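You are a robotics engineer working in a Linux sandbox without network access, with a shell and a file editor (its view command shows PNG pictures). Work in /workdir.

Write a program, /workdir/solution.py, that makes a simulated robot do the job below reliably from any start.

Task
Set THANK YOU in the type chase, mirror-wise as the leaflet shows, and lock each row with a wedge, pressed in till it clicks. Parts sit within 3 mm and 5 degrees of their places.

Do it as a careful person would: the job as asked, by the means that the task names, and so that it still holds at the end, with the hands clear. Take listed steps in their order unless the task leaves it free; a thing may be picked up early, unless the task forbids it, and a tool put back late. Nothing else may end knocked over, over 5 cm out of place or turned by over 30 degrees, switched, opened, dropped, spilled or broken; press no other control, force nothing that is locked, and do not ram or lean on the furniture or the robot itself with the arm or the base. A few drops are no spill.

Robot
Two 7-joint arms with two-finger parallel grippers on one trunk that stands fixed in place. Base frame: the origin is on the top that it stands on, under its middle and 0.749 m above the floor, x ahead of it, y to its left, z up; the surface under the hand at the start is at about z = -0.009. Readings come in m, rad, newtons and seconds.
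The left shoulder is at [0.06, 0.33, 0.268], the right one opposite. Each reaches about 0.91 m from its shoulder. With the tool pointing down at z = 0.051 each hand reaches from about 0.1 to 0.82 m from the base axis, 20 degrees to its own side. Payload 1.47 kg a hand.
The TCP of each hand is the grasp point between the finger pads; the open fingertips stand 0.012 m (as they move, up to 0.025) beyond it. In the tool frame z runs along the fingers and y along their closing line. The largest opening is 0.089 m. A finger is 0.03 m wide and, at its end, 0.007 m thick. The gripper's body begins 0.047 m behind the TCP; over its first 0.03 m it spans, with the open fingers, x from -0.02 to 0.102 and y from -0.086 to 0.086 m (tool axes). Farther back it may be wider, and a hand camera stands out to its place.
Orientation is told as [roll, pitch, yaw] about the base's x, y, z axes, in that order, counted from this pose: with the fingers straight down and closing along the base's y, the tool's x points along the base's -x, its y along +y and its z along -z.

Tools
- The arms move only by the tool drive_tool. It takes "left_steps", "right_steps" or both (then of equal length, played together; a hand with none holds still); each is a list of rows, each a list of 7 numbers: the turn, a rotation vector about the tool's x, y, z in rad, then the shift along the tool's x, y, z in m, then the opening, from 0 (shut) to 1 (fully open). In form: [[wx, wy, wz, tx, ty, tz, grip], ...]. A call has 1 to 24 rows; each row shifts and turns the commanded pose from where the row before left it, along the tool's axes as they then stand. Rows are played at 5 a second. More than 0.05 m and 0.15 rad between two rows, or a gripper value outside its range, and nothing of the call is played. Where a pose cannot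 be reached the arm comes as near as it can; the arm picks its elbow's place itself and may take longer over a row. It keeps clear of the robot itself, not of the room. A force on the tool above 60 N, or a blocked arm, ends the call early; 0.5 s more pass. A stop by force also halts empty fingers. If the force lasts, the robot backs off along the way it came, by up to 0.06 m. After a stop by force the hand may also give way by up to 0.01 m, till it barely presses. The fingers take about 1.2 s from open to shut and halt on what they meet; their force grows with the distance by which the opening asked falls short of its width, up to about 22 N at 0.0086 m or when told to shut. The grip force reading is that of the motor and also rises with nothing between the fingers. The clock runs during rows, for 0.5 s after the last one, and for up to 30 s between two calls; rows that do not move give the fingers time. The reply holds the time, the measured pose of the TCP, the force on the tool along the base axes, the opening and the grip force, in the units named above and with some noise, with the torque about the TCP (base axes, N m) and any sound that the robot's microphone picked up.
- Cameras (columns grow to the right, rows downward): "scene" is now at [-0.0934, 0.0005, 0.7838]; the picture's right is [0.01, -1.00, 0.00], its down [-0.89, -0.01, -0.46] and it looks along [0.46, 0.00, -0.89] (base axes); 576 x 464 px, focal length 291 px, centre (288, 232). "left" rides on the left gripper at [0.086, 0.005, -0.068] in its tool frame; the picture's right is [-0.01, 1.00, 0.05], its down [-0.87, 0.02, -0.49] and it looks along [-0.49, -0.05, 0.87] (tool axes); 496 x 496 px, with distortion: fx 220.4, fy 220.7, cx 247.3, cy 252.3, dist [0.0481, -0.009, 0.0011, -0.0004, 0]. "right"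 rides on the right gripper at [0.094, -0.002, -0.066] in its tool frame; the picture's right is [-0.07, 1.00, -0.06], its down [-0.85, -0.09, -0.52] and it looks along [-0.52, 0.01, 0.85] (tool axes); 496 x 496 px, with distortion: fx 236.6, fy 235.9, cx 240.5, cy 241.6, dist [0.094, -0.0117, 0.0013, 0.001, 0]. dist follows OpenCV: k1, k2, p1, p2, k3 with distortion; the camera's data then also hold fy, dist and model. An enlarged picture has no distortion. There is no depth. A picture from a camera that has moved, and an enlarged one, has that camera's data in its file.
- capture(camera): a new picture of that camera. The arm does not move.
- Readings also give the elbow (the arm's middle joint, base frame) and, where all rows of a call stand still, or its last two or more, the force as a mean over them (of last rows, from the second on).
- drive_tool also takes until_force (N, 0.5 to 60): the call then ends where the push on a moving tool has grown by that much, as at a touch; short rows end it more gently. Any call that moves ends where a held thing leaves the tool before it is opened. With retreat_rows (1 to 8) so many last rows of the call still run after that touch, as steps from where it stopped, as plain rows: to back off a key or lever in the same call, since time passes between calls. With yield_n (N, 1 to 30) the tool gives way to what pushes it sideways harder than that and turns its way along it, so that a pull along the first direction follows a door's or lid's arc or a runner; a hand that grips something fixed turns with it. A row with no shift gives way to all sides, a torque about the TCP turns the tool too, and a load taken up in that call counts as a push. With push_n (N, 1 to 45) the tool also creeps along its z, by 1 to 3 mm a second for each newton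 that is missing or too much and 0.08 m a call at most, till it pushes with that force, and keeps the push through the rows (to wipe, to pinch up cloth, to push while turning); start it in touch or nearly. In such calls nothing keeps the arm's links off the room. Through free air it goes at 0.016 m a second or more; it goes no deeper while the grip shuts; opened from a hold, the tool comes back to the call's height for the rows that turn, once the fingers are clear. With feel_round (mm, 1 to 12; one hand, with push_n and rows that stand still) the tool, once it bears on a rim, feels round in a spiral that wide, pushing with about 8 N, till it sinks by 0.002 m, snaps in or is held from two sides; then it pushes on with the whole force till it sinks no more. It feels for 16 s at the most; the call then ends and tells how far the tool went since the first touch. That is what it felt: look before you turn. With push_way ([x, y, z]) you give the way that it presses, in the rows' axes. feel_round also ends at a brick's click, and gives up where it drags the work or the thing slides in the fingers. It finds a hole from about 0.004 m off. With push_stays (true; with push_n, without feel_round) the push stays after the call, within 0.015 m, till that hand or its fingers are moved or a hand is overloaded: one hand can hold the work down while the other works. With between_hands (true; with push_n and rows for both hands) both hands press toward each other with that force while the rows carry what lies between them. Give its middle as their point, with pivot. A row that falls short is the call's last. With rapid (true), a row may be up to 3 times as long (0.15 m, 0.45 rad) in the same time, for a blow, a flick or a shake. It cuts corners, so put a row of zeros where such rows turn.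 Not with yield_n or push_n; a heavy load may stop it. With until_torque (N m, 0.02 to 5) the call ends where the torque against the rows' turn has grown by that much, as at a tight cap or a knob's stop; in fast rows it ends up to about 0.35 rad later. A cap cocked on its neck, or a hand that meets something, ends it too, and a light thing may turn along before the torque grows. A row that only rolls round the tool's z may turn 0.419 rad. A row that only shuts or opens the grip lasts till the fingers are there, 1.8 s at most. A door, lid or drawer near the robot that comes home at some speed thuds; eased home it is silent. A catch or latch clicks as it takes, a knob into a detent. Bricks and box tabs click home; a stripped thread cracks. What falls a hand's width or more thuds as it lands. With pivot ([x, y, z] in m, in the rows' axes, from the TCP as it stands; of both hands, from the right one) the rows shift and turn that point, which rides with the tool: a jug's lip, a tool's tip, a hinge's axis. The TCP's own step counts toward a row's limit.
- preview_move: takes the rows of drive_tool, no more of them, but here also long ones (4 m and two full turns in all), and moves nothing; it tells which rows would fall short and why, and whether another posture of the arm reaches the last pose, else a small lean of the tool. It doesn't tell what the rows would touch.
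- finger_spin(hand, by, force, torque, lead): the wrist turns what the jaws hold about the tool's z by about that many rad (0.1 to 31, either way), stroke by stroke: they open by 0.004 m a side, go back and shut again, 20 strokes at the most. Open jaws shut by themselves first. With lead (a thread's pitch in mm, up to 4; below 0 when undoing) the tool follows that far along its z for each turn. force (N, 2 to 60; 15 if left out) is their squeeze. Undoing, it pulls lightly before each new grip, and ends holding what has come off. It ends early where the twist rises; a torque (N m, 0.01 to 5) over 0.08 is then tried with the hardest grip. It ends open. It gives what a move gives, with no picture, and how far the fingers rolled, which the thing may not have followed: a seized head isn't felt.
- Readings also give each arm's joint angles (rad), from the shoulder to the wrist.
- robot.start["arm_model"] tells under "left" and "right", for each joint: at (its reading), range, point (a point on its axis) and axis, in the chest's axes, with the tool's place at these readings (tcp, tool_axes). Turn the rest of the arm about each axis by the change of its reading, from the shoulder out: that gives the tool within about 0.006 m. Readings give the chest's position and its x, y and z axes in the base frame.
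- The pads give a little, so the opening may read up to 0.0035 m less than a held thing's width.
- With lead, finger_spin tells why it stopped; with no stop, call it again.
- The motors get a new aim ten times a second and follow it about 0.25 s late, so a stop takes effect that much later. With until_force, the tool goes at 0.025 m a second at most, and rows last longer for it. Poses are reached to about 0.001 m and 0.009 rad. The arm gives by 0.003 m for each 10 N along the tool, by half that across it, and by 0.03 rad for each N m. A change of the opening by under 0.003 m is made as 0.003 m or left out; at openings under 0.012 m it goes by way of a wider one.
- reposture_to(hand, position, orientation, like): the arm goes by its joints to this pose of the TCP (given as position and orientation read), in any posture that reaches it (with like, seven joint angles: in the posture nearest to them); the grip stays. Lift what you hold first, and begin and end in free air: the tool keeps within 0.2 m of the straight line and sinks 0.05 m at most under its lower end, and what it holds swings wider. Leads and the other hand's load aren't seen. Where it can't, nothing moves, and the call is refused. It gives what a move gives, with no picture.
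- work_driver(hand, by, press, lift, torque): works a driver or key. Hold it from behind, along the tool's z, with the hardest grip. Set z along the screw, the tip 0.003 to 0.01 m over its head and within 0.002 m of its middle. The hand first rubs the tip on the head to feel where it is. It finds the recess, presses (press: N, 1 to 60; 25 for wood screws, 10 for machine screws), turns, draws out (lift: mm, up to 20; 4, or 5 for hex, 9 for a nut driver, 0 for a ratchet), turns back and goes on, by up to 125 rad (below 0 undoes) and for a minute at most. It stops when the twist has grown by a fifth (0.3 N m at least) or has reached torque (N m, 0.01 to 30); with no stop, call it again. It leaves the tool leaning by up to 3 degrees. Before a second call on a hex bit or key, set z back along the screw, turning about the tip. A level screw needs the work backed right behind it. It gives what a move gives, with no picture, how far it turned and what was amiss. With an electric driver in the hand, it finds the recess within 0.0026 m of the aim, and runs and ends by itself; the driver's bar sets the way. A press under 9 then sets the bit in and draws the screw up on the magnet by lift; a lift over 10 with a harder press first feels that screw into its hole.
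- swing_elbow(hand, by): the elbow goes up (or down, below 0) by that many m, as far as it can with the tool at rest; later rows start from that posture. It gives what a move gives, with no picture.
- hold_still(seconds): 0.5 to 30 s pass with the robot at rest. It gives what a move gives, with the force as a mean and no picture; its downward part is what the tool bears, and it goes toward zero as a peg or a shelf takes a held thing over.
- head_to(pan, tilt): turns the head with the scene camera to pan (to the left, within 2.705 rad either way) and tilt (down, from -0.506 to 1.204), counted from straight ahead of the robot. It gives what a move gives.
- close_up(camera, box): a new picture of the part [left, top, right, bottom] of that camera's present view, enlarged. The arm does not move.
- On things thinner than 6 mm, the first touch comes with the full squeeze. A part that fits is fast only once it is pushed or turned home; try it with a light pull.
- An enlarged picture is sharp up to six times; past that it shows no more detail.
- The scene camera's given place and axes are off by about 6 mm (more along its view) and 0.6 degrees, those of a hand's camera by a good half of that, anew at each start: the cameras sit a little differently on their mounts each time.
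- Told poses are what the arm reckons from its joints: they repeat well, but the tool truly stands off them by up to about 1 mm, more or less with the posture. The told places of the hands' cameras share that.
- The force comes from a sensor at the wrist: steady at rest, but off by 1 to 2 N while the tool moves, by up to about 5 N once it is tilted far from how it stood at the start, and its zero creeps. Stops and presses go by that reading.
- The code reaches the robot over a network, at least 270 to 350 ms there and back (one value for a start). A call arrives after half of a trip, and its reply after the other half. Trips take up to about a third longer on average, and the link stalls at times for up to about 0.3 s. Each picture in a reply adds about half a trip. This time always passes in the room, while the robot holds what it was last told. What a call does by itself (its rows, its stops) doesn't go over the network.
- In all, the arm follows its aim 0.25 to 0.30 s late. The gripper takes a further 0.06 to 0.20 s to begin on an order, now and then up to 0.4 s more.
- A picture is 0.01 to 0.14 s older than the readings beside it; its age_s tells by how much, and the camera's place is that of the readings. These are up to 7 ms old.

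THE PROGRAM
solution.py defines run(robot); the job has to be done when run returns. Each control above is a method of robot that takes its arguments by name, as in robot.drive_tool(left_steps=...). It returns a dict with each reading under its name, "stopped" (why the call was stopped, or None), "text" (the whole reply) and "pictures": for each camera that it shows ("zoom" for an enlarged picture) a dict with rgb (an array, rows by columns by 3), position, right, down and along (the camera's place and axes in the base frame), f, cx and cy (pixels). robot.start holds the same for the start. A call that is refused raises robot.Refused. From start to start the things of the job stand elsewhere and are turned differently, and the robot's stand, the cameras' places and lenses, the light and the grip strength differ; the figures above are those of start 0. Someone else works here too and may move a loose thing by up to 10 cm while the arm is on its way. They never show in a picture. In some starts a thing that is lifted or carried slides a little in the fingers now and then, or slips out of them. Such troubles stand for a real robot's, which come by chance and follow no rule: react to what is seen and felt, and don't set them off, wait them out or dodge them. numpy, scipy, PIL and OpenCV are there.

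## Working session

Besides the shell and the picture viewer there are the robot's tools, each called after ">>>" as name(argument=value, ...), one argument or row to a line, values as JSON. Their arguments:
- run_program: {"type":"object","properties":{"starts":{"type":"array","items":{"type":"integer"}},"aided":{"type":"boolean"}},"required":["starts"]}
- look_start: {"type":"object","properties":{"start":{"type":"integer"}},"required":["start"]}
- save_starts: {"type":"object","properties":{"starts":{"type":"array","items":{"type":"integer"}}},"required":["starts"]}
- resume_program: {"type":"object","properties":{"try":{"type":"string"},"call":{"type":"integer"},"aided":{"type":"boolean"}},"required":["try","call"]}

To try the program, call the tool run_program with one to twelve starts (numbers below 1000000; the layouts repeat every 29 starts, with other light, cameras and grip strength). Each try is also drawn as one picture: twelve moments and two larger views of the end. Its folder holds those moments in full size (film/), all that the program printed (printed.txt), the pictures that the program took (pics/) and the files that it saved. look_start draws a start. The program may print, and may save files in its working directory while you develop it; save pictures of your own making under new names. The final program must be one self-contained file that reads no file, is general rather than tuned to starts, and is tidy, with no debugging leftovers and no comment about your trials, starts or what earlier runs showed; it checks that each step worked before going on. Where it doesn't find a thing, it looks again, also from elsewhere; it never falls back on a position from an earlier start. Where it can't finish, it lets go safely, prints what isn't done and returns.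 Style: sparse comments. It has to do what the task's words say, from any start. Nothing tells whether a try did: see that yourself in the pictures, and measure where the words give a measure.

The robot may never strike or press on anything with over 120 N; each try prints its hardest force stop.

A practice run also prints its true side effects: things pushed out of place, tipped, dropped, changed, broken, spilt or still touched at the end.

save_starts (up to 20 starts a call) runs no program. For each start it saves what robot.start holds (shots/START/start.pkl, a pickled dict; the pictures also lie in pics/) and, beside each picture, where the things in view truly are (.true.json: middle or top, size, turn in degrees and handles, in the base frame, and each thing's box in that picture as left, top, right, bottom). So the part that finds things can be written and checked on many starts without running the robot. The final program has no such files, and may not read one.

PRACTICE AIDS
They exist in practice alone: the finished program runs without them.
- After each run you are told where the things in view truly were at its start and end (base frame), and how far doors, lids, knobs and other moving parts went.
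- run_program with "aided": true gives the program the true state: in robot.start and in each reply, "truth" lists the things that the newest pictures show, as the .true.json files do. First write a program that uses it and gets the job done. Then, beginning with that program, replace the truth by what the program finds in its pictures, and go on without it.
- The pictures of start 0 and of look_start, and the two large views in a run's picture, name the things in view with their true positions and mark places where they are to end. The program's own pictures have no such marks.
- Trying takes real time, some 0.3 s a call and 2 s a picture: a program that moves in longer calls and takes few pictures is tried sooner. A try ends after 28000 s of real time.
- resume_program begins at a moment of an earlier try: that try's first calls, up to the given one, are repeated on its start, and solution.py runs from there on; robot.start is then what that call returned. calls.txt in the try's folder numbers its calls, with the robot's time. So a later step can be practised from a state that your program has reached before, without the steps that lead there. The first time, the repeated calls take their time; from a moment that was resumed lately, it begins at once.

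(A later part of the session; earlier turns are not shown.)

>>> resume_program(
  try="016_start14",
  call=273,
  aided=true,
)

```text
start 14: the program ran to its end; ended at 548 s after 9 calls; force stops 0; side effects: none; picture: runs/018_start14/film.png
truly, at the start (base frame, m): type chase middle [0.301, -0.047, 0.003], turned 177.0 degrees; letter t block middle [0.28, -0.337, 0.015], turned -86.0 degrees; letter h block middle [0.191, 0.103, 0.013], turned -12.0 degrees; letter a block middle [0.298, -0.182, 0.015], turned 14.0 degrees; letter n block middle [0.363, 0.283, 0.015], turned -160.0 degrees; letter k block middle [0.309, 0.182, 0.015], turned -121.0 degrees; letter y block middle [0.195, -0.3, 0.015], turned -85.0 degrees; letter o block middle [0.306, 0.269, 0.015], turned 5.0 degrees; letter u block middle [0.178, -0.185, 0.015], turned -173.0 degrees; locking wedge middle [0.177, 0.235, 0.01], turned -154.0 degrees; locking wedge middle [0.262, -0.297, 0.01], turned -70.0 degrees; type leaflet middle [0.542, 0.022, 0.128], turned -94.0 degrees; right type board middle [0.259, -0.252, -0.001], turned -92.0 degrees; left type board middle [0.273, 0.202, -0.001], turned -94.0 degrees; yellow star t-shirt middle [0.387, 0.436, 0.031], its own corners (two of the hem, then the upper outer ends) [[0.388, 0.356, 0.001], [0.383, 0.429, 0.001], [0.487, 0.48, 0.0], [0.307, 0.384, 0.0]], the middle of its top edge [0.413, 0.518, 0.004], 20% lying open
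truly, at the end (base frame, m): type chase middle [0.301, -0.047, 0.003], turned 177.0 degrees; letter t block middle [0.232, -0.072, 0.013], turned 177.0 degrees; letter h block middle [0.259, -0.073, 0.013], turned -3.0 degrees; letter a block middle [0.289, -0.075, 0.013], turned 177.0 degrees; letter n block middle [0.319, -0.077, 0.013], turned 177.0 degrees; letter k block middle [0.35, -0.078, 0.013], turned 177.0 degrees; letter y block middle [0.195, -0.3, 0.015], turned -85.0 degrees; letter o block middle [0.306, 0.269, 0.015], turned 5.0 degrees; letter u block middle [0.178, -0.185, 0.015], turned -173.0 degrees; locking wedge middle [0.177, 0.235, 0.01], turned -152.0 degrees; locking wedge middle [0.374, -0.08, 0.013], turned 177.0 degrees; type leaflet middle [0.542, 0.022, 0.128], turned -94.0 degrees; right type board middle [0.259, -0.252, -0.001], turned -92.0 degrees; left type board middle [0.273, 0.202, -0.001], turned -94.0 degrees
25 [0.3772, -0.08, 0.0469] [-7.7, 8.5, 25.8] None None 533.0
32 [0.3773, -0.0801, 0.0468] [-9.5, 11.1, 32.0] None None 536.2
37 [0.3775, -0.0801, 0.0468] [-11.8, 13.9, 38.4] None None 539.5
41 [0.3776, -0.0801, 0.0467] [-13.1, 15.7, 42.2] None None 542.8
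45 [0.3776, -0.0802, 0.0466] [-12.4, 15.9, 43.7] None None 546.3
['clock: 546.3']
```

```bash
cd /workdir && cat > solution.py <<'E'
import numpy as np
from scipy.spatial.transform import Rotation
def run(robot):
    def d(rows,**k): return robot.drive_tool(left_steps=[list(map(float,r)) for r in rows],**k)
    r=d([[0,0,-np.pi/2/12,0,0,0,0]]*12)
    R=Rotation.from_euler('xyz',r['left_orientation']).as_matrix()@np.diag([-1,1,-1])
    r=d([[0,0,0,*((np.array([0.3762,-0.0797,0.058])-r['left_position'])@R),0]])
    r=d([[0,0,0,0,0,0.0015,0]]*24,until_force=4)
    def p(t,r): print(t,r['left_position'],r['left_orientation'],r['left_force'],r.get('heard'),r['stopped'],r['clock'])
    try:
        r=d([[0,0,0,0,0,0,0]]*12,push_n=20,yield_n=2);p('y',r)
    except robot.Refused as e: print(e)
    r=d([[0,0,0,0,0,0,0]]*12,push_n=20);p('n',r)
    r2=robot.hold_still(seconds=0.5);p('after',r2)
    for f in (20,26,32,37,41,45):
        s=np.array(r['left_force'])*(1,1,0)@R*0.00015
        r=d([[0,0,0,*(s/4),0]]*4+[[0,0,0,0,0,0,0]]*6,push_n=f);p(f,r)
        if r.get('heard'): break
    d([[0,0,0,0,0,-0.02,0]]*3)
E
```

```text
(no output)
```

>>> resume_program(
  try="016_start14",
  call=273,
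  aided=true,
)

```text
start 14: the program ran to its end; ended at 556 s after 13 calls; force stops 0; side effects: none; picture: runs/019_start14/film.png
truly, at the start (base frame, m): type chase middle [0.301, -0.047, 0.003], turned 177.0 degrees; letter t block middle [0.28, -0.337, 0.015], turned -86.0 degrees; letter h block middle [0.191, 0.103, 0.013], turned -12.0 degrees; letter a block middle [0.298, -0.182, 0.015], turned 14.0 degrees; letter n block middle [0.363, 0.283, 0.015], turned -160.0 degrees; letter k block middle [0.309, 0.182, 0.015], turned -121.0 degrees; letter y block middle [0.195, -0.3, 0.015], turned -85.0 degrees; letter o block middle [0.306, 0.269, 0.015], turned 5.0 degrees; letter u block middle [0.178, -0.185, 0.015], turned -173.0 degrees; locking wedge middle [0.177, 0.235, 0.01], turned -154.0 degrees; locking wedge middle [0.262, -0.297, 0.01], turned -70.0 degrees; type leaflet middle [0.542, 0.022, 0.128], turned -94.0 degrees; right type board middle [0.259, -0.252, -0.001], turned -92.0 degrees; left type board middle [0.273, 0.202, -0.001], turned -94.0 degrees; yellow star t-shirt middle [0.387, 0.436, 0.031], its own corners (two of the hem, then the upper outer ends) [[0.388, 0.356, 0.001], [0.383, 0.429, 0.001], [0.487, 0.48, 0.0], [0.307, 0.384, 0.0]], the middle of its top edge [0.413, 0.518, 0.004], 20% lying open
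truly, at the end (base frame, m): type chase middle [0.301, -0.047, 0.003], turned 177.0 degrees; letter t block middle [0.232, -0.072, 0.013], turned 177.0 degrees; letter h block middle [0.258, -0.073, 0.013], turned -3.0 degrees; letter a block middle [0.288, -0.075, 0.013], turned 177.0 degrees; letter n block middle [0.319, -0.077, 0.013], turned 177.0 degrees; letter k block middle [0.349, -0.078, 0.013], turned 177.0 degrees; letter y block middle [0.195, -0.3, 0.015], turned -85.0 degrees; letter o block middle [0.306, 0.269, 0.015], turned 5.0 degrees; letter u block middle [0.178, -0.185, 0.015], turned -173.0 degrees; locking wedge middle [0.177, 0.235, 0.01], turned -152.0 degrees; locking wedge middle [0.374, -0.08, 0.012], turned 177.0 degrees; type leaflet middle [0.542, 0.022, 0.128], turned -94.0 degrees; right type board middle [0.259, -0.252, -0.001], turned -92.0 degrees; left type board middle [0.273, 0.202, -0.001], turned -94.0 degrees
y [0.3769, -0.0796, 0.047] [-0.002, 0.007, 1.52] [-1.1, 0.2, 19.7] None None 533.0
n [0.3769, -0.0797, 0.047] [-0.002, 0.007, 1.52] [-1.4, 0.8, 21.6] None None 536.2
after [0.3769, -0.0797, 0.047] [-0.002, 0.007, 1.52] [-1.4, 0.9, 21.4] None None 537.6
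20 [0.3769, -0.0796, 0.047] [-0.002, 0.007, 1.52] [-0.9, 0.0, 19.8] None None 540.5
26 [0.3771, -0.0799, 0.0469] [0.0, 0.003, 1.52] [-3.1, 2.4, 26.1] None None 543.3
32 [0.3772, -0.0799, 0.0468] [0.0, 0.002, 1.52] [-3.6, 4.7, 31.8] None None 546.2
37 [0.3773, -0.0799, 0.0467] [0.0, 0.003, 1.52] [-5.1, 5.6, 36.8] None None 549.1
41 [0.3772, -0.0797, 0.0466] [-0.002, 0.007, 1.52] [-5.5, 6.4, 41.6] None None 552.0
45 [0.3773, -0.0797, 0.0459] [-0.004, 0.007, 1.52] [-5.4, 7.7, 44.9] snap None 554.8
```

```bash
cd /workdir && ls && wc -l src/* && cat src/i_job.py
```

```text
base.py
build.sh
cc.py
cm.py
dev
devlib.py
dv.py
e1.py
e2.py
ed.py
fin.py
hs.py
lib.py
mont.py
mv.py
nn.sh
pics
pp.py
pr.py
probeD.pkl
replay.py
runs
sc.py
shots
solution.py
src
src_v1
src_v2
start0
t1.py
t2.py
t3.py
t4.py
t5.py
t6.py
t7.py
t8.py
t_plan.py
t_survey.py
v1.png
  100 src/a_head.py
  131 src/b_shapes.py
  193 src/c_vision.py
  182 src/d_find.py
  254 src/e_arm.py
  164 src/f_room.py
  311 src/g_plan.py
  346 src/h_scout.py
  286 src/i_job.py
 1967 total


# ---------------------------------------------------------------- the job

class Compositor(Scout):
    def __init__(self, robot):
        super().__init__(robot)
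        self.places = [Place(row, index) for row, word in enumerate(ROWS) for index in range(len(word) + 1)]
        self.prepared = False
        self.origin = None

    def work(self):
        setbacks = 0
        for _ in range(150):
            try:
                self.recover()
                if not self.prepared:
                    self.prepare()
                    self.prepared = True
                    self.search(BEHIND_ARMS, self.missing(), 0.7)
                place = next((place for place in self.places if not place.done), None)
                if place is not None:
                    self.advance(place)
                    setbacks *= not place.done
                else:
                    for row in range(len(ROWS)):
                        self.check_set(self.filled(row))
                    return
            except Trouble as trouble:
                note("TROUBLE", trouble)  #D
                self.planner.failures += [self.attempt] if self.attempt else []
                setbacks += 1
                if setbacks > 10 or self.bumps > 1:
                    print(f"Giving up: {trouble}.")
                    return

    def recover(self):
        """Puts down what is still held, gets the fingers clear, and looks for what has gone astray."""
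        room = self.room
        for arm in self.arms.values():
            if arm.part is None and arm.opening < arm.width + 0.002 and arm.opening < 0.01:
                self.grip(arm, max(arm.width + 0.008, 0.02))
            rise = room.table + 0.085 - arm.pose.p[2]
            if rise > 0.004:
                self.approach(arm, arm.pose.moved(EZ * rise), 15.0)
            if arm.part is not None:
                self.put_down(self.origin)
        lost = [part for part in room.parts if part.lost]
        room.parts = [part for part in room.parts if not part.lost]
        if self.prepared and self.chase_lost:
            self.survey()
        for part in lost:
            self.suspects, self.dismissed = [], []
            self.search([part.pose.p], [part.kind], 0.66)

    def advance(self, place):
        room = self.room
        if place.part is not None:
            return self.press(place)
        parts = [part for part in room.loose if part.kind == place.kind]
        if not parts:
            return self.find(place.kind)
        seat = room.chase * place.seat(room.scale)
        part = min(parts, key=lambda p: np.linalg.norm(p.pose.p - seat.p) - upright(p.pose))
        move = self.planner.next_move(part, place) if part.sure else None
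        part = move.part if move else part
        if not part.sure:
            return self.confirm(part)
        note("MOVE", part.kind, move.pick.arm.name, "set" if move.place else "put", move.cost, "pick", move.pick.cost, "lean", np.degrees(np.arccos(min(1, -move.pick.reach.hover.R[2, 2]))), "->", _ps(move.rest))  #D
        if self.take(part, move.pick):
            return self.set_part(move) if move.place else self.put_down(move)

    def find(self, kind):
        self.survey()
        for points, least in ((BEHIND_ARMS, 0.7), (ALL_OVER, 0.5)):
            self.search(points, [kind], least)
        if kind in self.missing():
            raise Trouble(f"the {kind} was not found")

    def confirm(self, part):
        self.check_round(part, self.visit(part.pose.p, 0.19, 0.085)[1])
        if not part.sure:
            self.room.parts.remove(part)
            self.examine(part.pose)

    def take(self, part, pick):
        """Picks a part up. Gives False if a last look calls for another plan."""
        arm, planned = pick.arm, part.pose
        self.grip(arm, pick.opening)
        self.go(arm, pick.reach)
        self.check_round(part, self.look(arm, part.pose.p, 0.06))
        if not (part.sure and alike(planned, part.pose, 0.005, 0.12)):
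            return False
        if not self.planner.reach(arm, part, part.pose, pick.grasp, pick.opening, pick.in_row):
            self.planner.failures.append(self.attempt)
            return False
        pose, tool = part.pose, part.pose * pick.grasp
        way = way_out(tool, pose)
        if self.approach(arm, tool.moved(way * 0.025)) or self.touch(arm, tool):
            note("early touch", (arm.pose.p - tool.p) * 1e3, arm.force)  #D
            if finger_overlap(part, pose.inv() * arm.pose) < 5 * MM or arm.pose.p[2] - tool.p[2] > 0.007:
                self.planner.felt.append(under_fingers(arm.pose, pick.opening))
                raise Trouble(f"the fingers met something on the way to the {part.kind}")
            self.drive(arm, arm.aim.moved(way * MM))
        self.grip(arm, 0)
        closing = pick.grasp.R[:, 1]
        note("gripped", arm.width * 1e3, 2e3 * part.extent(closing), arm.force, (arm.pose.p - tool.p) * 1e3)  #D
        if not -4.5 * MM < arm.width - 2 * part.extent(closing) < 1.5 * MM:
            self.grip(arm, pick.opening)
            raise Trouble(f"the fingers did not close on the {part.kind}")
        offset = pose.local(arm.pose.p)
        arm.part, arm.grasp = part, Pose(offset - closing * (offset @ closing), pick.grasp.R)
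        self.origin = Move(0, part, pick, pose, pick.reach, None)
        if self.touch(arm, arm.aim.moved(way * 0.012), 15.0):
            self.let_go(arm, pick.opening, pick.reach.hover)
            raise Trouble(f"the {part.kind} is stuck")
        self.drive(arm, tool.moved(way * HOVER), 0.012)
        return True

    def see_held(self, arm):
        """Measures how the part sits in the fingers."""
        part = arm.part
        view = self.look(arm, part.pose.p, 0.04, masked=False)
        view.pose = arm.pose.inv() * view.pose
        covers = finger_boxes(Pose(), 2 * part.extent(np.round(arm.grasp.R[:, 1])))
        sliding, turning = (dict(freedom=np.array([0.006, 0.002, 0.006, 1e-4, turn, 1e-4]), covers=covers)
                            for turn in (1e-4, 0.3))
        held = arm.grasp.inv()
        pose, support = refine(part.shape, held, [view], **turning)
        if support < 0.78:
            slid = [held.moved((x, 0, z), EY * a) for x in (-0.004, 0, 0.004) for z in (-0.003, 0, 0.003, 0.006)
                    for a in (-0.25, 0, 0.25)]
            pose, _ = best_fit(part.shape, [pose] + slid, [view], reach=3.5 * MM, **turning)
            pose, support = refine(part.shape, pose, [view], **turning)
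        if alike(pose, held, 1, 0.05):
            pose, _ = refine(part.shape, Pose(pose.p, held.R), [view], **sliding)
        note("held", (pose.p - held.p) * 1e3, np.degrees(rotvec(pose.R @ held.R.T)[1]), support)  #D
        if support > 0.5:
            arm.grasp = pose.inv()
            part.pose = arm.pose * pose
        return support > 0.5

    def let_go(self, arm, opening, hover):
        part, arm.part = arm.part, None
        self.grip(arm, opening)
        self.drive(arm, arm.aim.moved(way_out(arm.pose, part.pose) * (hover.p[2] - arm.pose.p[2])), 0.015)

    def put_down(self, move):
        arm, part = move.pick.arm, move.part
        self.go(arm, move.reach)
        self.see_held(arm)
        tool = move.rest * arm.grasp
        if not alike(tool, move.rest * move.pick.grasp, 0.02, 0.12):
            tool = move.rest * move.pick.grasp
        if not self.approach(arm, tool.moved(EZ * 0.025)):
            self.touch(arm, tool.moved(-EZ * 0.02), 3.0)
        note("put", (arm.pose.p - tool.p) * 1e3, arm.force)  #D
        turned = upper_face(self.origin.rest) @ upper_face(move.rest) < 1
        part.carries, part.examined = 0 if turned else part.carries + 1, False
        part.pose = Pose((*part.pose.p[:2], move.rest.p[2]), move.rest.R)
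        self.let_go(arm, move.pick.opening, move.reach.hover)

    def set_part(self, move):
        arm, part, place, room = move.pick.arm, move.part, move.place, self.room
        seat = room.chase.inv() * move.rest
        self.go(arm, move.reach)
        place.clicks_before = self.clicks
        for nudge in (0, 0, 0.5, -0.5, 0, 0.9, -0.9, 0.3, -0.3, 1.4, -1.4):
            if nudge == 0:
                if not self.see_held(arm):
                    raise Trouble(f"the {part.kind} is not seen in the fingers")
                self.sight_chase(arm, [seat])
            tool = room.chase * seat * arm.grasp
            if placed(tool, finger_balls(0.034))[:, 2].min() < room.chase.p[2] + 0.3 * MM:
                raise Trouble(f"the {part.kind} sits badly in the fingers")
            entry = tool.moved(room.chase.R @ (0 if part.kind == WEDGE else -4, nudge, 0) * MM)
            blocked = self.approach(arm, entry.moved(EZ * (0.025 if arm.pose.p[2] > tool.p[2] + 0.03 else 0.013)))
            blocked = blocked or self.touch(arm, entry.moved(-EZ * 0.004))
            note("entry", nudge, blocked, room.chase.R.T @ (arm.pose.p - entry.p) * 1e3, room.chase.R.T @ arm.force)  #D
            if arm.pose.p[2] - tool.p[2] < (0.008 if part.kind == WEDGE else 0.003):
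                break
            self.drive(arm, arm.aim.moved(EZ * 0.004))
        else:
            raise Trouble(f"the {part.kind} does not go into its slot")
        if part.kind == WEDGE:
            self.drive(arm, arm.aim.moved(-EZ * 0.02), 0.0015, until_force=10.0)
            place.clicked = self.clicks > place.clicks_before
            note("pushed", (arm.pose.p - tool.p) * 1e3, arm.force, place.clicked)  #D
        else:
            goal = arm.aim.moved(room.chase.R @ (4.5, 0, 0.6) * MM)
            for _ in range(3):
                if not self.touch(arm, goal, 3.0) or (goal.p - arm.pose.p) @ room.chase.R[:, 0] < 1.2 * MM:
                    break
            note("slid", room.chase.R.T @ (arm.pose.p - tool.p) * 1e3, room.chase.R.T @ arm.force)  #D
        self.let_go(arm, 2 * part.extent(EY) + 0.006, move.reach.hover)
        place.part, part.seat = part, seat
        self.check_set([place], arm)
        if place.index == len(ROWS[place.row]) - 1:
            self.check_set(self.filled(place.row))

    def press(self, place):
        """Presses a wedge home with the fingertips."""
        room, part = self.room, place.part
        seat = room.chase * place.seat(room.scale)
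        tools = [seat * Pose((part.extent(EX) - FINGER - 0.0025, 0, part.extent(EZ) + fingertip(0)), turn.R @ DOWN)
                 for turn in (Pose(), HALF_TURN)]
        best = cheapest(Pick(reach.cost + 0.2 * np.abs(reach.q - arm.q).max(), arm, seat.inv() * tool, 0, reach, True)
                        for arm in self.arms.values() for tool in tools
                        if (reach := self.planner.posture(arm, tool, tool.moved(EZ * 0.05), 0.03)))
        if best is None:
            raise Trouble("no hand reaches the wedge")
        arm = best.arm
        self.go(arm, best.reach)
        self.grip(arm, 0)
        self.sight_chase(arm, [part.seat])
        tool = room.chase * place.seat(room.scale) * best.grasp
        touched = self.approach(arm, tool.moved(EZ * 0.015)) or self.touch(arm, tool.moved(-EZ * 0.004))
        note("press touch", (arm.pose.p - tool.p) * 1e3, arm.force)  #D
        if touched and arm.pose.p[2] - tool.p[2] < 0.009:
            for force in (18.0, 32.0, 46.0, 55.0):
                self.drive(arm, arm.aim.moved(-EZ * 0.03), 0.0015, until_force=force)
                place.clicked = self.clicks > place.clicks_before
                note("pressed", force, (arm.pose.p - tool.p) * 1e3, place.clicked)  #D
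                if place.clicked:
                    break
        self.drive(arm, tool.moved(EZ * 0.05))
        self.grip(arm, 0.05)
        self.check_set([place], arm)
        if not place.clicked:
            place.vacate()
            raise Trouble(f"{place} did not click")

    def filled(self, row):
        return [place for place in self.places if place.row == row and place.part is not None]

    def sight_chase(self, arm, seats):
        view = self.look(arm, self.room.chase(np.mean([seat.p for seat in seats], 0) * (0.8, 0.5, 0)), 0.1)
        self.fit_chase(view)
        return view

    def sits(self, place, views):
        """One view tells little of height and tilt, so it only tests whether the part may be down in its place."""
        part, wanted = place.part, self.room.chase * place.part.seat
        loose_wedge = part.kind == WEDGE and not place.clicked
        freedom = FREE if len(views) > 1 else FLAT if loose_wedge else SLIDING
        covers = [box for box in self.covers(part) if box.distance(wanted.p) < 0.04]
        pose, support = refine(part.shape, wanted, views, freedom=freedom, covers=covers)
        off = wanted.local(pose.p) * (1, 1, 0.25 if loose_wedge else 0.8)
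        note("check", part.kind, len(views), wanted.local(pose.p) * 1e3, np.degrees(rotvec(wanted.R.T @ pose.R)), support)  #D
        locked = self.filled(place.row)[-1].clicked
        return support > 0.62 and np.linalg.norm(off) < (2.8 if locked else 2.2) * MM and alike(wanted, pose, 1, 0.085)

    def check_set(self, places, arm=None):
        """Makes sure that the parts of these places sit in them; in doubt it looks from other sides too."""
        room, views = self.room, []
        for _ in range(3):
            if views or arm is None:
                arm, _ = self.visit(np.mean([room.chase(place.part.seat.p) for place in places], 0), 0.2, None, views)
            before = room.chase
            view = self.sight_chase(arm, [place.part.seat for place in places])
            for earlier in views:
                earlier.pose = room.chase * before.inv() * earlier.pose
            views.append(view)
            places = [place for place in places if not self.sits(place, views)]
            if not places:
                return
        row = self.filled(places[0].row)
        for place in places if row[-1].clicked else row[row.index(places[0]):]:
            place.part.lost = not self.refit(place.part, view)
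            place.vacate()
        raise Trouble(f"{places[0]} is not in its place")

    def finish(self):
        for step in (self.recover, lambda: self.park(*self.arms.values())):
            try:
                step()
            except Trouble as trouble:
                print(f"While clearing the hands: {trouble}.")
        undone = [str(place) for place in self.places if not place.done]
        print("Not done: " + ", ".join(undone) + "." if undone else "THANK YOU is set and both rows are locked.")


def run(robot):
    compositor = Compositor(robot)
    compositor.work()
    compositor.finish()
```

```bash
cd /workdir && cat src/a_head.py src/b_shapes.py src/e_arm.py
```

```text
"""Sets THANK YOU mirror-wise in the type chase and locks each row with a wedge."""
import collections
import contextlib
import functools
import itertools

import cv2
import numpy as np
from scipy import ndimage
from scipy.optimize import least_squares
from scipy.spatial.transform import Rotation

MM = 0.001
EX, EY, EZ = np.eye(3)
DOWN = np.diag([-1.0, 1.0, -1.0])
SIDE = {"left": 1, "right": -1}
OTHER = {"left": "right", "right": "left"}


class Trouble(Exception):
    """A step did not work out; the caller looks again and retries."""


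class Unreachable(Trouble):
    """No hand gets to a place."""


# ---------------------------------------------------------------- geometry

def rot(w):
    return cv2.Rodrigues(np.asarray(w, float))[0]


def rotvec(R):
    return Rotation.from_matrix(R).as_rotvec()


def unit(v):
    v = np.asarray(v, float)
    return v / (np.linalg.norm(v, axis=-1, keepdims=True) + 1e-12)


def wrap(a):
    return (a + np.pi) % (2 * np.pi) - np.pi


def swing(a, b):
    """The shortest rotation vector that takes direction a to direction b."""
    axis = np.cross(a, b)
    return unit(axis) * np.arctan2(np.linalg.norm(axis), np.dot(a, b))


class Pose:
    def __init__(self, p=(0, 0, 0), R=np.eye(3)):
        self.p, self.R = np.array(p, float), np.array(R, float)

    def __mul__(self, other):
        return Pose(self(other.p), self.R @ other.R)

    def __call__(self, points):
        return np.asarray(points, float) @ self.R.T + self.p

    def local(self, points):
        return (np.asarray(points, float) - self.p) @ self.R

    def inv(self):
        return Pose(-self.p @ self.R, self.R.T)

    def moved(self, shift=(0, 0, 0), turn=(0, 0, 0)):
        return Pose(self.p + shift, rot(turn) @ self.R)

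    def turned_about(self, point, turn):
        return Pose(point + rot(turn) @ (self.p - point), rot(turn) @ self.R)

    @property
    def yaw(self):
        return np.arctan2(self.R[1, 0], self.R[0, 0])


def alike(a, b, shift, turn):
    return np.linalg.norm(a.p - b.p) < shift and np.trace(a.R.T @ b.R) > 1 + 2 * np.cos(turn)


class Box:
    def __init__(self, pose, half):
        self.pose, self.half = pose, np.array(half, float)

    def distance(self, points):
        d = np.abs(self.pose.local(points)) - self.half
        return np.linalg.norm(np.maximum(d, 0), axis=-1) + np.minimum(d.max(-1), 0)

    def corners(self):
        return self.pose(np.array(list(itertools.product((-1, 1), repeat=3))) * self.half)

    def hides(self, points, eye):
        start = self.pose.local(points)
        ray = self.pose.local(eye) - start + 1e-12
        a, b = (-self.half - start) / ray, (self.half - start) / ray
        enter, leave = np.minimum(a, b).max(-1), np.maximum(a, b).min(-1)
        return (enter < leave) & (leave > 0) & (enter < 1)


# ---------------------------------------------------------------- the things (mm, before scaling)

ROWS = ("THANK", "YOU")
WEDGE = "wedge"
WIDTH = dict(T=26, H=27.5, A=32, N=29, K=30.5, Y=33.5, O=25, U=24, wedge=14)
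LENGTH, BODY, RELIEF, BEVEL = 34.0, 20.5, 2.9, 0.15
WEDGE_HEIGHT, TAPER_HEIGHT, TAPER_FOOT = 20.0, 7.4, 9.0
CHASE = (204.0, 128.0, 16.0)
SLOTS = ((-81.25, 80.47, 27.95), (-49.65, 48.75, -27.95))  # left end, right end, middle line
SLOT_WIDTH, SLOT_DEPTH = 35.0, 10.0
EITHER_WAY = ("H", "N", "O", WEDGE)


def mirrored(half):
    return half + [(-x, y) for x, y in half[::-1] if x]


def arc(radius, y, start, end):
    return [(radius * np.cos(a), y + radius * np.sin(a)) for a in np.radians(np.linspace(start, end, 10))]


# Outlines with the raised face on their left.
GLYPHS = {
    "T": [mirrored([(3.1, -15), (3.1, 8.8), (11.5, 8.8), (11.5, 15)])],
    "H": [mirrored([(6.05, -3.1), (6.05, -15), (12.25, -15), (12.25, 15), (6.05, 15), (6.05, 3.1)])],
    "A": [mirrored([(5.9, -9.1), (8, -15), (14.5, -15), (4, 15)]), [(0, 7.6), (3.7, -3), (-3.7, -3)]],
    "N": [[(-13, 15), (-13, -15), (-5.6, -15), (6.8, 5), (6.8, -15), (13, -15), (13, 15), (5.6, 15), (-6.8, -5),
           (-6.8, 15)]],
    "K": [[(-13.75, 15), (-0.9, 3.1), (-13.75, -15), (-6.1, -15), (3.7, -1.2), (7.55, -4.7), (7.55, -15),
           (13.75, -15), (13.75, 15), (7.55, 15), (7.55, 3.6), (-4.8, 15)]],
    "Y": [mirrored([(3.1, -15), (3.1, -2.2), (15.25, 15), (7.6, 15), (0, 4.4)])],
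    "O": [arc(11, 4, 0, 180) + arc(11, -4, 180, 360), arc(4.8, 4, 180, 0) + arc(4.8, -4, 360, 180)],
    "U": [[(-10.5, 15)] + arc(10.5, -4.5, 180, 360) + [(10.5, 15), (4.6, 15)] + arc(4.5, -4.3, 360, 180)
          + [(-4.6, 15)]],
}


def sides(ring):
    ring = np.array(ring, float)
    return zip(ring, np.roll(ring, -1, axis=0))


@functools.cache
def glyph_mask(letter):
    mask = np.zeros((200, 200), np.uint8)
    return cv2.fillPoly(mask, [np.round((np.array(r) * 4 + 100) * 16).astype(np.int32) for r in GLYPHS[letter]],
                        1, shift=4)


def on_glyph(letter, xy):
    i = np.clip(np.round(xy * 4 + 100), 0, 199).astype(int)
    return glyph_mask(letter)[i[..., 1], i[..., 0]] > 0


class Shape:
    """Points along a thing's edges, with the faces that must be turned to a camera for each to show."""

    def __init__(self, kind, scale):
        self.kind, self.scale, self.edges = kind, scale, []
        self.spacing = 2.5 if kind == "chase" else 1.3
        if kind == "chase":
            self.build_chase()
        elif kind == WEDGE:
            w, h = WIDTH[kind] / 2, WEDGE_HEIGHT / 2
            self.prism(mirrored([(TAPER_FOOT / 2, -h), (w, TAPER_HEIGHT - h), (w, h)]))
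            self.half = np.array([w, LENGTH / 2, h]) * scale * MM
        else:
            self.build_block()
        points, self.along, self.face1, self.face2, self.lighter, both = map(np.array, zip(*self.edges))
        self.points, self.both = points * scale * MM, both.astype(bool)

    def edge(self, a, b, face1, face2, lighter=(0, 0, 0), both=False):
        a, b = np.array(a, float), np.array(b, float)
        n = max(1, round(np.linalg.norm(b - a) / self.spacing))
        self.edges += [(a + (b - a) * (i + 0.5) / n, unit(b - a), face1, face2, lighter, both) for i in range(n)]

    def prism(self, section):
        ring = [(x - BEVEL * np.sign(x), 0, z - BEVEL * np.sign(z)) for x, z in section]
        normals = [np.cross(EY, unit(b - a)) for a, b in sides(ring)]
        end = EY * (LENGTH / 2 - BEVEL)
        for i, (a, b) in enumerate(sides(ring)):
            self.edge(a + end, b + end, normals[i], EY)
            self.edge(a - end, b - end, normals[i], -EY)
            if normals[i] @ normals[i - 1] < 0.9:
                self.edge(a - end, a + end, normals[i], normals[i - 1])
            else:
                self.edge(a - end, a + end, normals[i], -normals[i - 1], both=True)
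                self.edge(a - end, a + end, -normals[i], normals[i - 1], both=True)

    def build_block(self):
        w, h = WIDTH[self.kind] / 2, (BODY + RELIEF) / 2
        self.half = np.array([w, LENGTH / 2, h]) * self.scale * MM
        self.prism(mirrored([(w, -h), (w, h - RELIEF)]))
        for ring in GLYPHS[self.kind]:
            for a, b in sides([(x, y, h) for x, y in ring]):
                out = np.cross(unit(b - a), EZ)
                self.edge(a, b, EZ, -out, out, True)
                self.edge(a - RELIEF * EZ, b - RELIEF * EZ, EZ, out, out, True)

    def build_chase(self):
        x, y = CHASE[0] / 2, CHASE[1] / 2
        for a, b in sides([(-x, -y, 0), (x, -y, 0), (x, y, 0), (-x, y, 0)]):
            self.edge(a, b, EZ, EZ)
        for left, right, middle in SLOTS:
            low, high = middle - SLOT_WIDTH / 2, middle + SLOT_WIDTH / 2
            for a, b in sides([(left, low, 0), (right, low, 0), (right, high, 0), (left, high, 0)]):
                inward = np.cross(EZ, unit(b - a))
                self.edge(a, b, EZ, -inward, inward, True)
                self.edge(a, b, EZ, inward - 0.15 * EZ, -inward, True)
                self.edge(a - SLOT_DEPTH * EZ, b - SLOT_DEPTH * EZ, EZ, inward, inward, True)

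    def visible(self, pose, eye, covers=()):
        ray = pose.local(eye) - self.points
        a, b = (ray * self.face1).sum(1) > 0, (ray * self.face2).sum(1) > 0
        seen = np.where(self.both, a & b, a | b)
        if self.kind in GLYPHS:
            rise = (self.half[2] - self.points[:, 2]) / np.maximum(ray[:, 2], 1e-6)
            for share in (0.5, 1.0):
                xy = (self.points + ray * rise[:, None] * share + self.lighter * 0.4 * MM)[:, :2]
                seen &= ~((rise > 1e-6) & on_glyph(self.kind, xy / (self.scale * MM)))
        world = pose(self.points)
        for box in covers:
            seen &= ~box.hides(world, eye)
        return seen


@functools.cache
def shape_of(kind, scale=1.0):
    return Shape(kind, scale)


# ---------------------------------------------------------------- arms

OPEN = 0.089
FINGER = 0.016  # half the width of a finger


def fingertip(opening):
    """How far the fingertips stand beyond the TCP: they ride on swinging links."""
    return np.sqrt(0.055 ** 2 - (opening / 2 - 0.009) ** 2) - 0.030


def lattice(xs, ys, zs, radius):
    return [(x, y, z, radius) for x in xs for y in ys for z in zs]


@functools.cache
def finger_balls(opening):
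    y, tip = opening / 2, fingertip(opening)
    balls = lattice(np.linspace(-FINGER, FINGER, 11), (y, y + 0.007), tip - np.array([0, 0.008, 0.02, 0.04]), 0)
    balls += lattice((-0.008, 0, 0.008), [y + 0.013], tip - np.array([0.008, 0.02, 0.032]), 0)
    return np.vstack([balls, np.array(balls) * (1, -1, 1, 1)])


def finger_boxes(tool, opening):
    return [Box(tool * Pose((0, s * (opening / 2 + 0.008), fingertip(opening) - 0.04)), (0.0175, 0.0075, 0.041))
            for s in (-1, 1)]


def gap(balls, others):
    between = np.linalg.norm(balls[:, None, :3] - others[:, :3], axis=-1)
    return (between - balls[:, 3:] - others[:, 3]).min()


def rod(a, b, radius, count):
    return np.column_stack([np.linspace(a, b, count), np.full(count, radius)])


def placed(pose, balls):
    return np.column_stack([pose(balls[:, :3]), balls[:, 3]])


class Arm:
    """One arm's kinematics, its latest readings and its camera."""

    def __init__(self, name, start):
        self.name = name
        model = start["arm_model"][name]
        chest = Pose(start["chest position"], np.array(start["chest axes"]).T)
        self.at, self.limits = np.array(model["at"]), np.array(model["range"])
        self.points = chest(np.vstack([model["point"], model["tcp"]]))
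        self.axes = unit(np.array(model["axis"]) @ chest.R.T)
        self.tool_axes = rot(rotvec(chest.R @ np.array(model["tool_axes"]).T))
        self.outward = SIDE[name] * np.sign(self.forward(np.zeros(7))[2][:, 1:2])
        self.read(start)
        self.lens = start["pictures"][name]
        self.mount = self.pose.inv() * camera_pose(self.lens)
        self.mount_error = Pose()
        self.white = np.zeros(3)
        self.aim, self.opening = self.pose, OPEN
        self.parked = False
        self.part = self.grasp = None

    def read(self, reply):
        turn = Rotation.from_euler("xyz", reply[self.name + "_orientation"]).as_matrix()
        self.pose = Pose(reply[self.name + "_position"], turn @ DOWN)
        self.q = np.array(reply[self.name + "_joint angles"])
        self.force = np.array(reply[self.name + "_force"])
        self.width = reply[self.name + "_grip_width"]

    def aimed(self, goal):
        """Keeps track of the commanded pose, from which rows start; the measured one scatters about it."""
        share = 0.2 if alike(self.pose, goal, 2 * MM, 0.015) else 1
        self.aim = goal.moved(share * (self.pose.p - goal.p), share * rotvec(self.pose.R @ goal.R.T))

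    def forward(self, q):
        R, points, axes = np.eye(3), [self.points[0]], []
        for i in range(7):
            axes.append(R @ self.axes[i])
            R = R @ rot(self.axes[i] * (q[i] - self.at[i]))
            points.append(points[-1] + R @ (self.points[i + 1] - self.points[i]))
        return Pose(points[-1], R @ self.tool_axes), np.array(points[:-1]), np.array(axes)

    def solve(self, goal, seed):
        """Joint angles for a tool pose, with the upper arm's roll left as in the seed."""
        q = np.array(seed, float)
        for _ in range(22):
            pose, points, axes = self.forward(q)
            error = np.r_[goal.p - pose.p, 0.2 * cv2.Rodrigues(goal.R @ pose.R.T)[0].ravel()]
            if np.linalg.norm(error) < 1e-4:
                q[[4, 6]] = wrap(q[[4, 6]])
                return q if np.all((q > self.limits[:, 0] + 0.06) & (q < self.limits[:, 1] - 0.06)) else None
            J = np.hstack([np.cross(axes, pose.p - points), 0.2 * axes]).T * (1, 1, 0, 1, 1, 1, 1)
            step = J.T @ np.linalg.solve(J @ J.T + 1e-4 * np.eye(6), error)
            q += step * min(1, 0.5 / np.abs(step).max())
        return None

    def postures(self, goal):
        """Ways to reach a pose, the elbow-up one first, as (awkwardness, joint angles)."""
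        reach = goal.p - self.points[0]
        if np.linalg.norm(goal((0, 0, -0.247)) - self.points[0]) > 0.72:
            return
        heading = -SIDE[self.name] * np.arctan2(reach[1], reach[0])
        ways = [(0, 0, 0), (0.5, 0.6, 0), (0.5, -0.6, 0)]
        if np.hypot(*reach[:2]) < 0.26:
            ways += [(3, roll, np.pi) for roll in (0.3, -0.3, 0.7, -0.7)]
        for awkward, roll, wrist in ways:
            seed = np.array([heading - roll, -0.2, roll, 2.6, wrist, 0.74 * np.cos(wrist), 0])
            pose, _, axes = self.forward(seed)
            twist = pose.R.T @ goal.R
            seed[6] = np.arctan2(twist[1, 0] - twist[0, 1], twist[0, 0] + twist[1, 1]) * (axes[6] @ pose.R[:, 2])
            q = self.solve(goal, seed)
            if q is not None:
                yield awkward, q

    def hand_balls(self, opening):
        y, tip = opening / 2, fingertip(opening)
        knuckle = min(0.05 + y, 0.082)
        balls = lattice((-0.012, 0.012), [y + 0.011], [tip - 0.05], 0.007)
        balls += list(rod((0, y + 0.015, tip - 0.052), (0, knuckle - 0.006, -0.04 - 0.45 * y), 0.011, 4))
        balls += lattice((-0.014, 0.014), (0.012, 0.036), (-0.057, -0.08), 0.015)
        balls += lattice([0], [0.012], (-0.11, -0.14, -0.17), 0.04)
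        balls += lattice([-0.052], [0.012], (-0.085, -0.11), 0.01)
        camera = [np.r_[self.mount((0, 0, -0.012)), 0.02], np.r_[self.mount.p + (-0.025, 0, -0.035), 0.012]]
        return np.vstack([balls, np.array(balls) * (1, -1, 1, 1), camera])

    def balls(self, q, opening):
        """Balls round the column and upper arm, the forearm, and the wrist and hand."""
        pose, (shoulder, _, _, elbow, _, wrist, _), axes = self.forward(q)
        out, along = axes * self.outward, axes[4] * np.sign(axes[4] @ (elbow - wrist))
        foot = shoulder * (1, 1, 0) + 0.014 * EX
        upper = [rod(foot, foot + 0.07 * EZ, 0.059, 4), rod(shoulder * (1, 1, 0.4), shoulder, 0.064, 6),
                 rod(shoulder - 0.085 * out[1], (shoulder + 3 * elbow) / 4, 0.055, 5), np.r_[elbow, 0.055]]
        forearm = [rod(wrist + 0.12 * along, wrist + 0.27 * along, 0.048, 4), np.r_[elbow + 0.07 * out[3], 0.058],
                   np.r_[wrist + 0.06 * out[5], 0.04]]
        tips = lattice((-0.011, 0.011), (-opening / 2 - 0.005, opening / 2 + 0.005), (0.018, 0), 0.006)
        hand = np.vstack([tips, self.hand_balls(opening), rod((0, 0, -0.19), (0, 0, -0.25), 0.042, 3)])
        return np.vstack(upper), np.vstack(forearm), np.vstack([placed(pose, hand), np.r_[wrist, 0.045]])


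def rows_between(start, goal, opening, step=0.03, turn=0.12):
    w = rotvec(start.R.T @ goal.R)
    n = int(max(1, np.ceil(np.linalg.norm(goal.p - start.p) / step), np.ceil(np.linalg.norm(w) / turn)))
    return [[*map(float, w / n), *map(float, (goal.p - start.p) / n @ start.R @ rot(w * i / n)), opening / OPEN]
            for i in range(n)]


def raw_pixels(lens, pose, points):
    d = pose.local(points)
    xy = np.clip(d[:, :2] / np.maximum(d[:, 2:], 1e-3), -1.5, 1.5)
    r2 = (xy ** 2).sum(1, keepdims=True)
    k1, k2 = lens.get("dist", (0, 0))[:2]
    return xy * (1 + k1 * r2 + k2 * r2 ** 2) * lens["f"] + (lens["cx"], lens["cy"])


class Body:
    """The robot's controls, in base coordinates."""

    def __init__(self, robot):
        self.robot = robot
        self.arms = {name: Arm(name, robot.start) for name in SIDE}
        self.clicks = self.bumps = 0

    def call(self, control, **arguments):
        try:
            reply = getattr(self.robot, control)(**arguments)
        except self.robot.Refused as refusal:
            raise Trouble(f"{control} was refused: {refusal}") from None
        if "left_position" in reply:
            for arm in self.arms.values():
                arm.read(reply)
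            self.clicks += any(sound in str(reply.get("heard")) for sound in ("snap", "click"))
            self.bumps += any(sign in (reply["stopped"] or "") for sign in ("blocked", "passed its limit"))
        return reply

    def drive(self, arm, goal, step=0.02, **options):
        """Moves in a straight line from the commanded pose. Tells whether a touch ended the move early."""
        start, arm.parked = arm.aim, False
        rows = rows_between(start, goal, arm.opening, step)
        for i in range(0, len(rows), 24):
            reply = self.call("drive_tool", **{arm.name + "_steps": rows[i:i + 24]}, **options)
            if reply["stopped"]:
                break
        way = unit(goal.p - start.p)
        arm.aimed(Pose(start.p + way * (way @ (arm.pose.p - start.p)), goal.R) if reply["stopped"] else goal)
        self.check_hold(arm)
        if reply["stopped"] and not options or "out of reach" in reply["text"]:
            raise Trouble(f"the {arm.name} arm did not arrive: {reply['stopped'] or 'out of reach'}")
        return bool(reply["stopped"])

    def approach(self, arm, goal, force=4.0):
        return self.drive(arm, goal, 0.005, until_force=force)

    def touch(self, arm, goal, force=4.0):
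        return self.drive(arm, goal, 0.0025, until_force=force)

    def reposture(self, arm, goal, q):
        """Goes by the joints. Tells whether the robot took the order."""
        arm.parked = False
        angles = Rotation.from_matrix(goal.R @ DOWN).as_euler("xyz")
        try:
            reply = self.call("reposture_to", hand=arm.name, position=goal.p.tolist(), orientation=angles.tolist(),
                              like=q.tolist())
        except Trouble:
            return False
        arm.aimed(goal)
        self.check_hold(arm)
        if reply["stopped"] or np.linalg.norm(arm.pose.p - goal.p) > 0.005:
            raise Trouble(f"the {arm.name} arm did not arrive: {reply['stopped']}")
        return True

    def swing_to(self, arm, goal, q):
        """Goes to a posture at once or, where the robot finds no such way, bit by bit."""
        if not self.reposture(arm, goal, q):
            steps = [(arm.forward(step)[0], step) for step in np.linspace(arm.q, q, 5)[1:-1]]
            for pose, step in steps + [(goal, q)]:
                if not self.reposture(arm, pose, step):
                    self.drive(arm, pose)

    def grip(self, arm, opening):
        arm.opening = float(np.clip(opening, 0, OPEN))
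        self.call("drive_tool", **{arm.name + "_steps": [[0, 0, 0, 0, 0, 0, arm.opening / OPEN]] * 2})

    def check_hold(self, arm):
        part = arm.part
        if part is not None:
            part.pose = arm.pose * arm.grasp.inv()
            if arm.width < 2 * part.extent(np.round(arm.grasp.R[:, 1])) - 6 * MM:
                arm.part, part.lost = None, True
                raise Trouble(f"the {part.kind} is not in the fingers")

    def close_up(self, camera, lens, pose, points, error):
        uv = raw_pixels(lens, pose, points)
        size = lens["rgb"].shape[1::-1]
        low, high = np.clip(uv.min(0), 0, np.array(size) - 40), np.clip(uv.max(0), 40, size)
        picture = self.call("close_up", camera=camera, box=[*map(int, low), *map(int, high)])["pictures"]["zoom"]
        return view_of(picture, error)

    def look(self, arm, point, radius, masked=True):
        if radius is None:
            return None
        pose = arm.pose * arm.mount
        ring = point + radius * np.vstack([pose.R.T[:2], -pose.R.T[:2]])
        view = self.close_up(arm.name, arm.lens, pose, ring, arm.mount_error)
        if masked:
            links = Box(arm.pose * Pose((0, 0, fingertip(arm.width) - 0.06)), (0.016, 0.08, 0.021))
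            for box in finger_boxes(arm.pose, arm.width) + [links]:
                view.valid &= ~covered(view, box.corners(), 3)
        return view


def view_of(picture, error):
    return View(picture["rgb"], camera_pose(picture) * error, picture["f"], (picture["cx"] - 0.5, picture["cy"] - 0.5))
```

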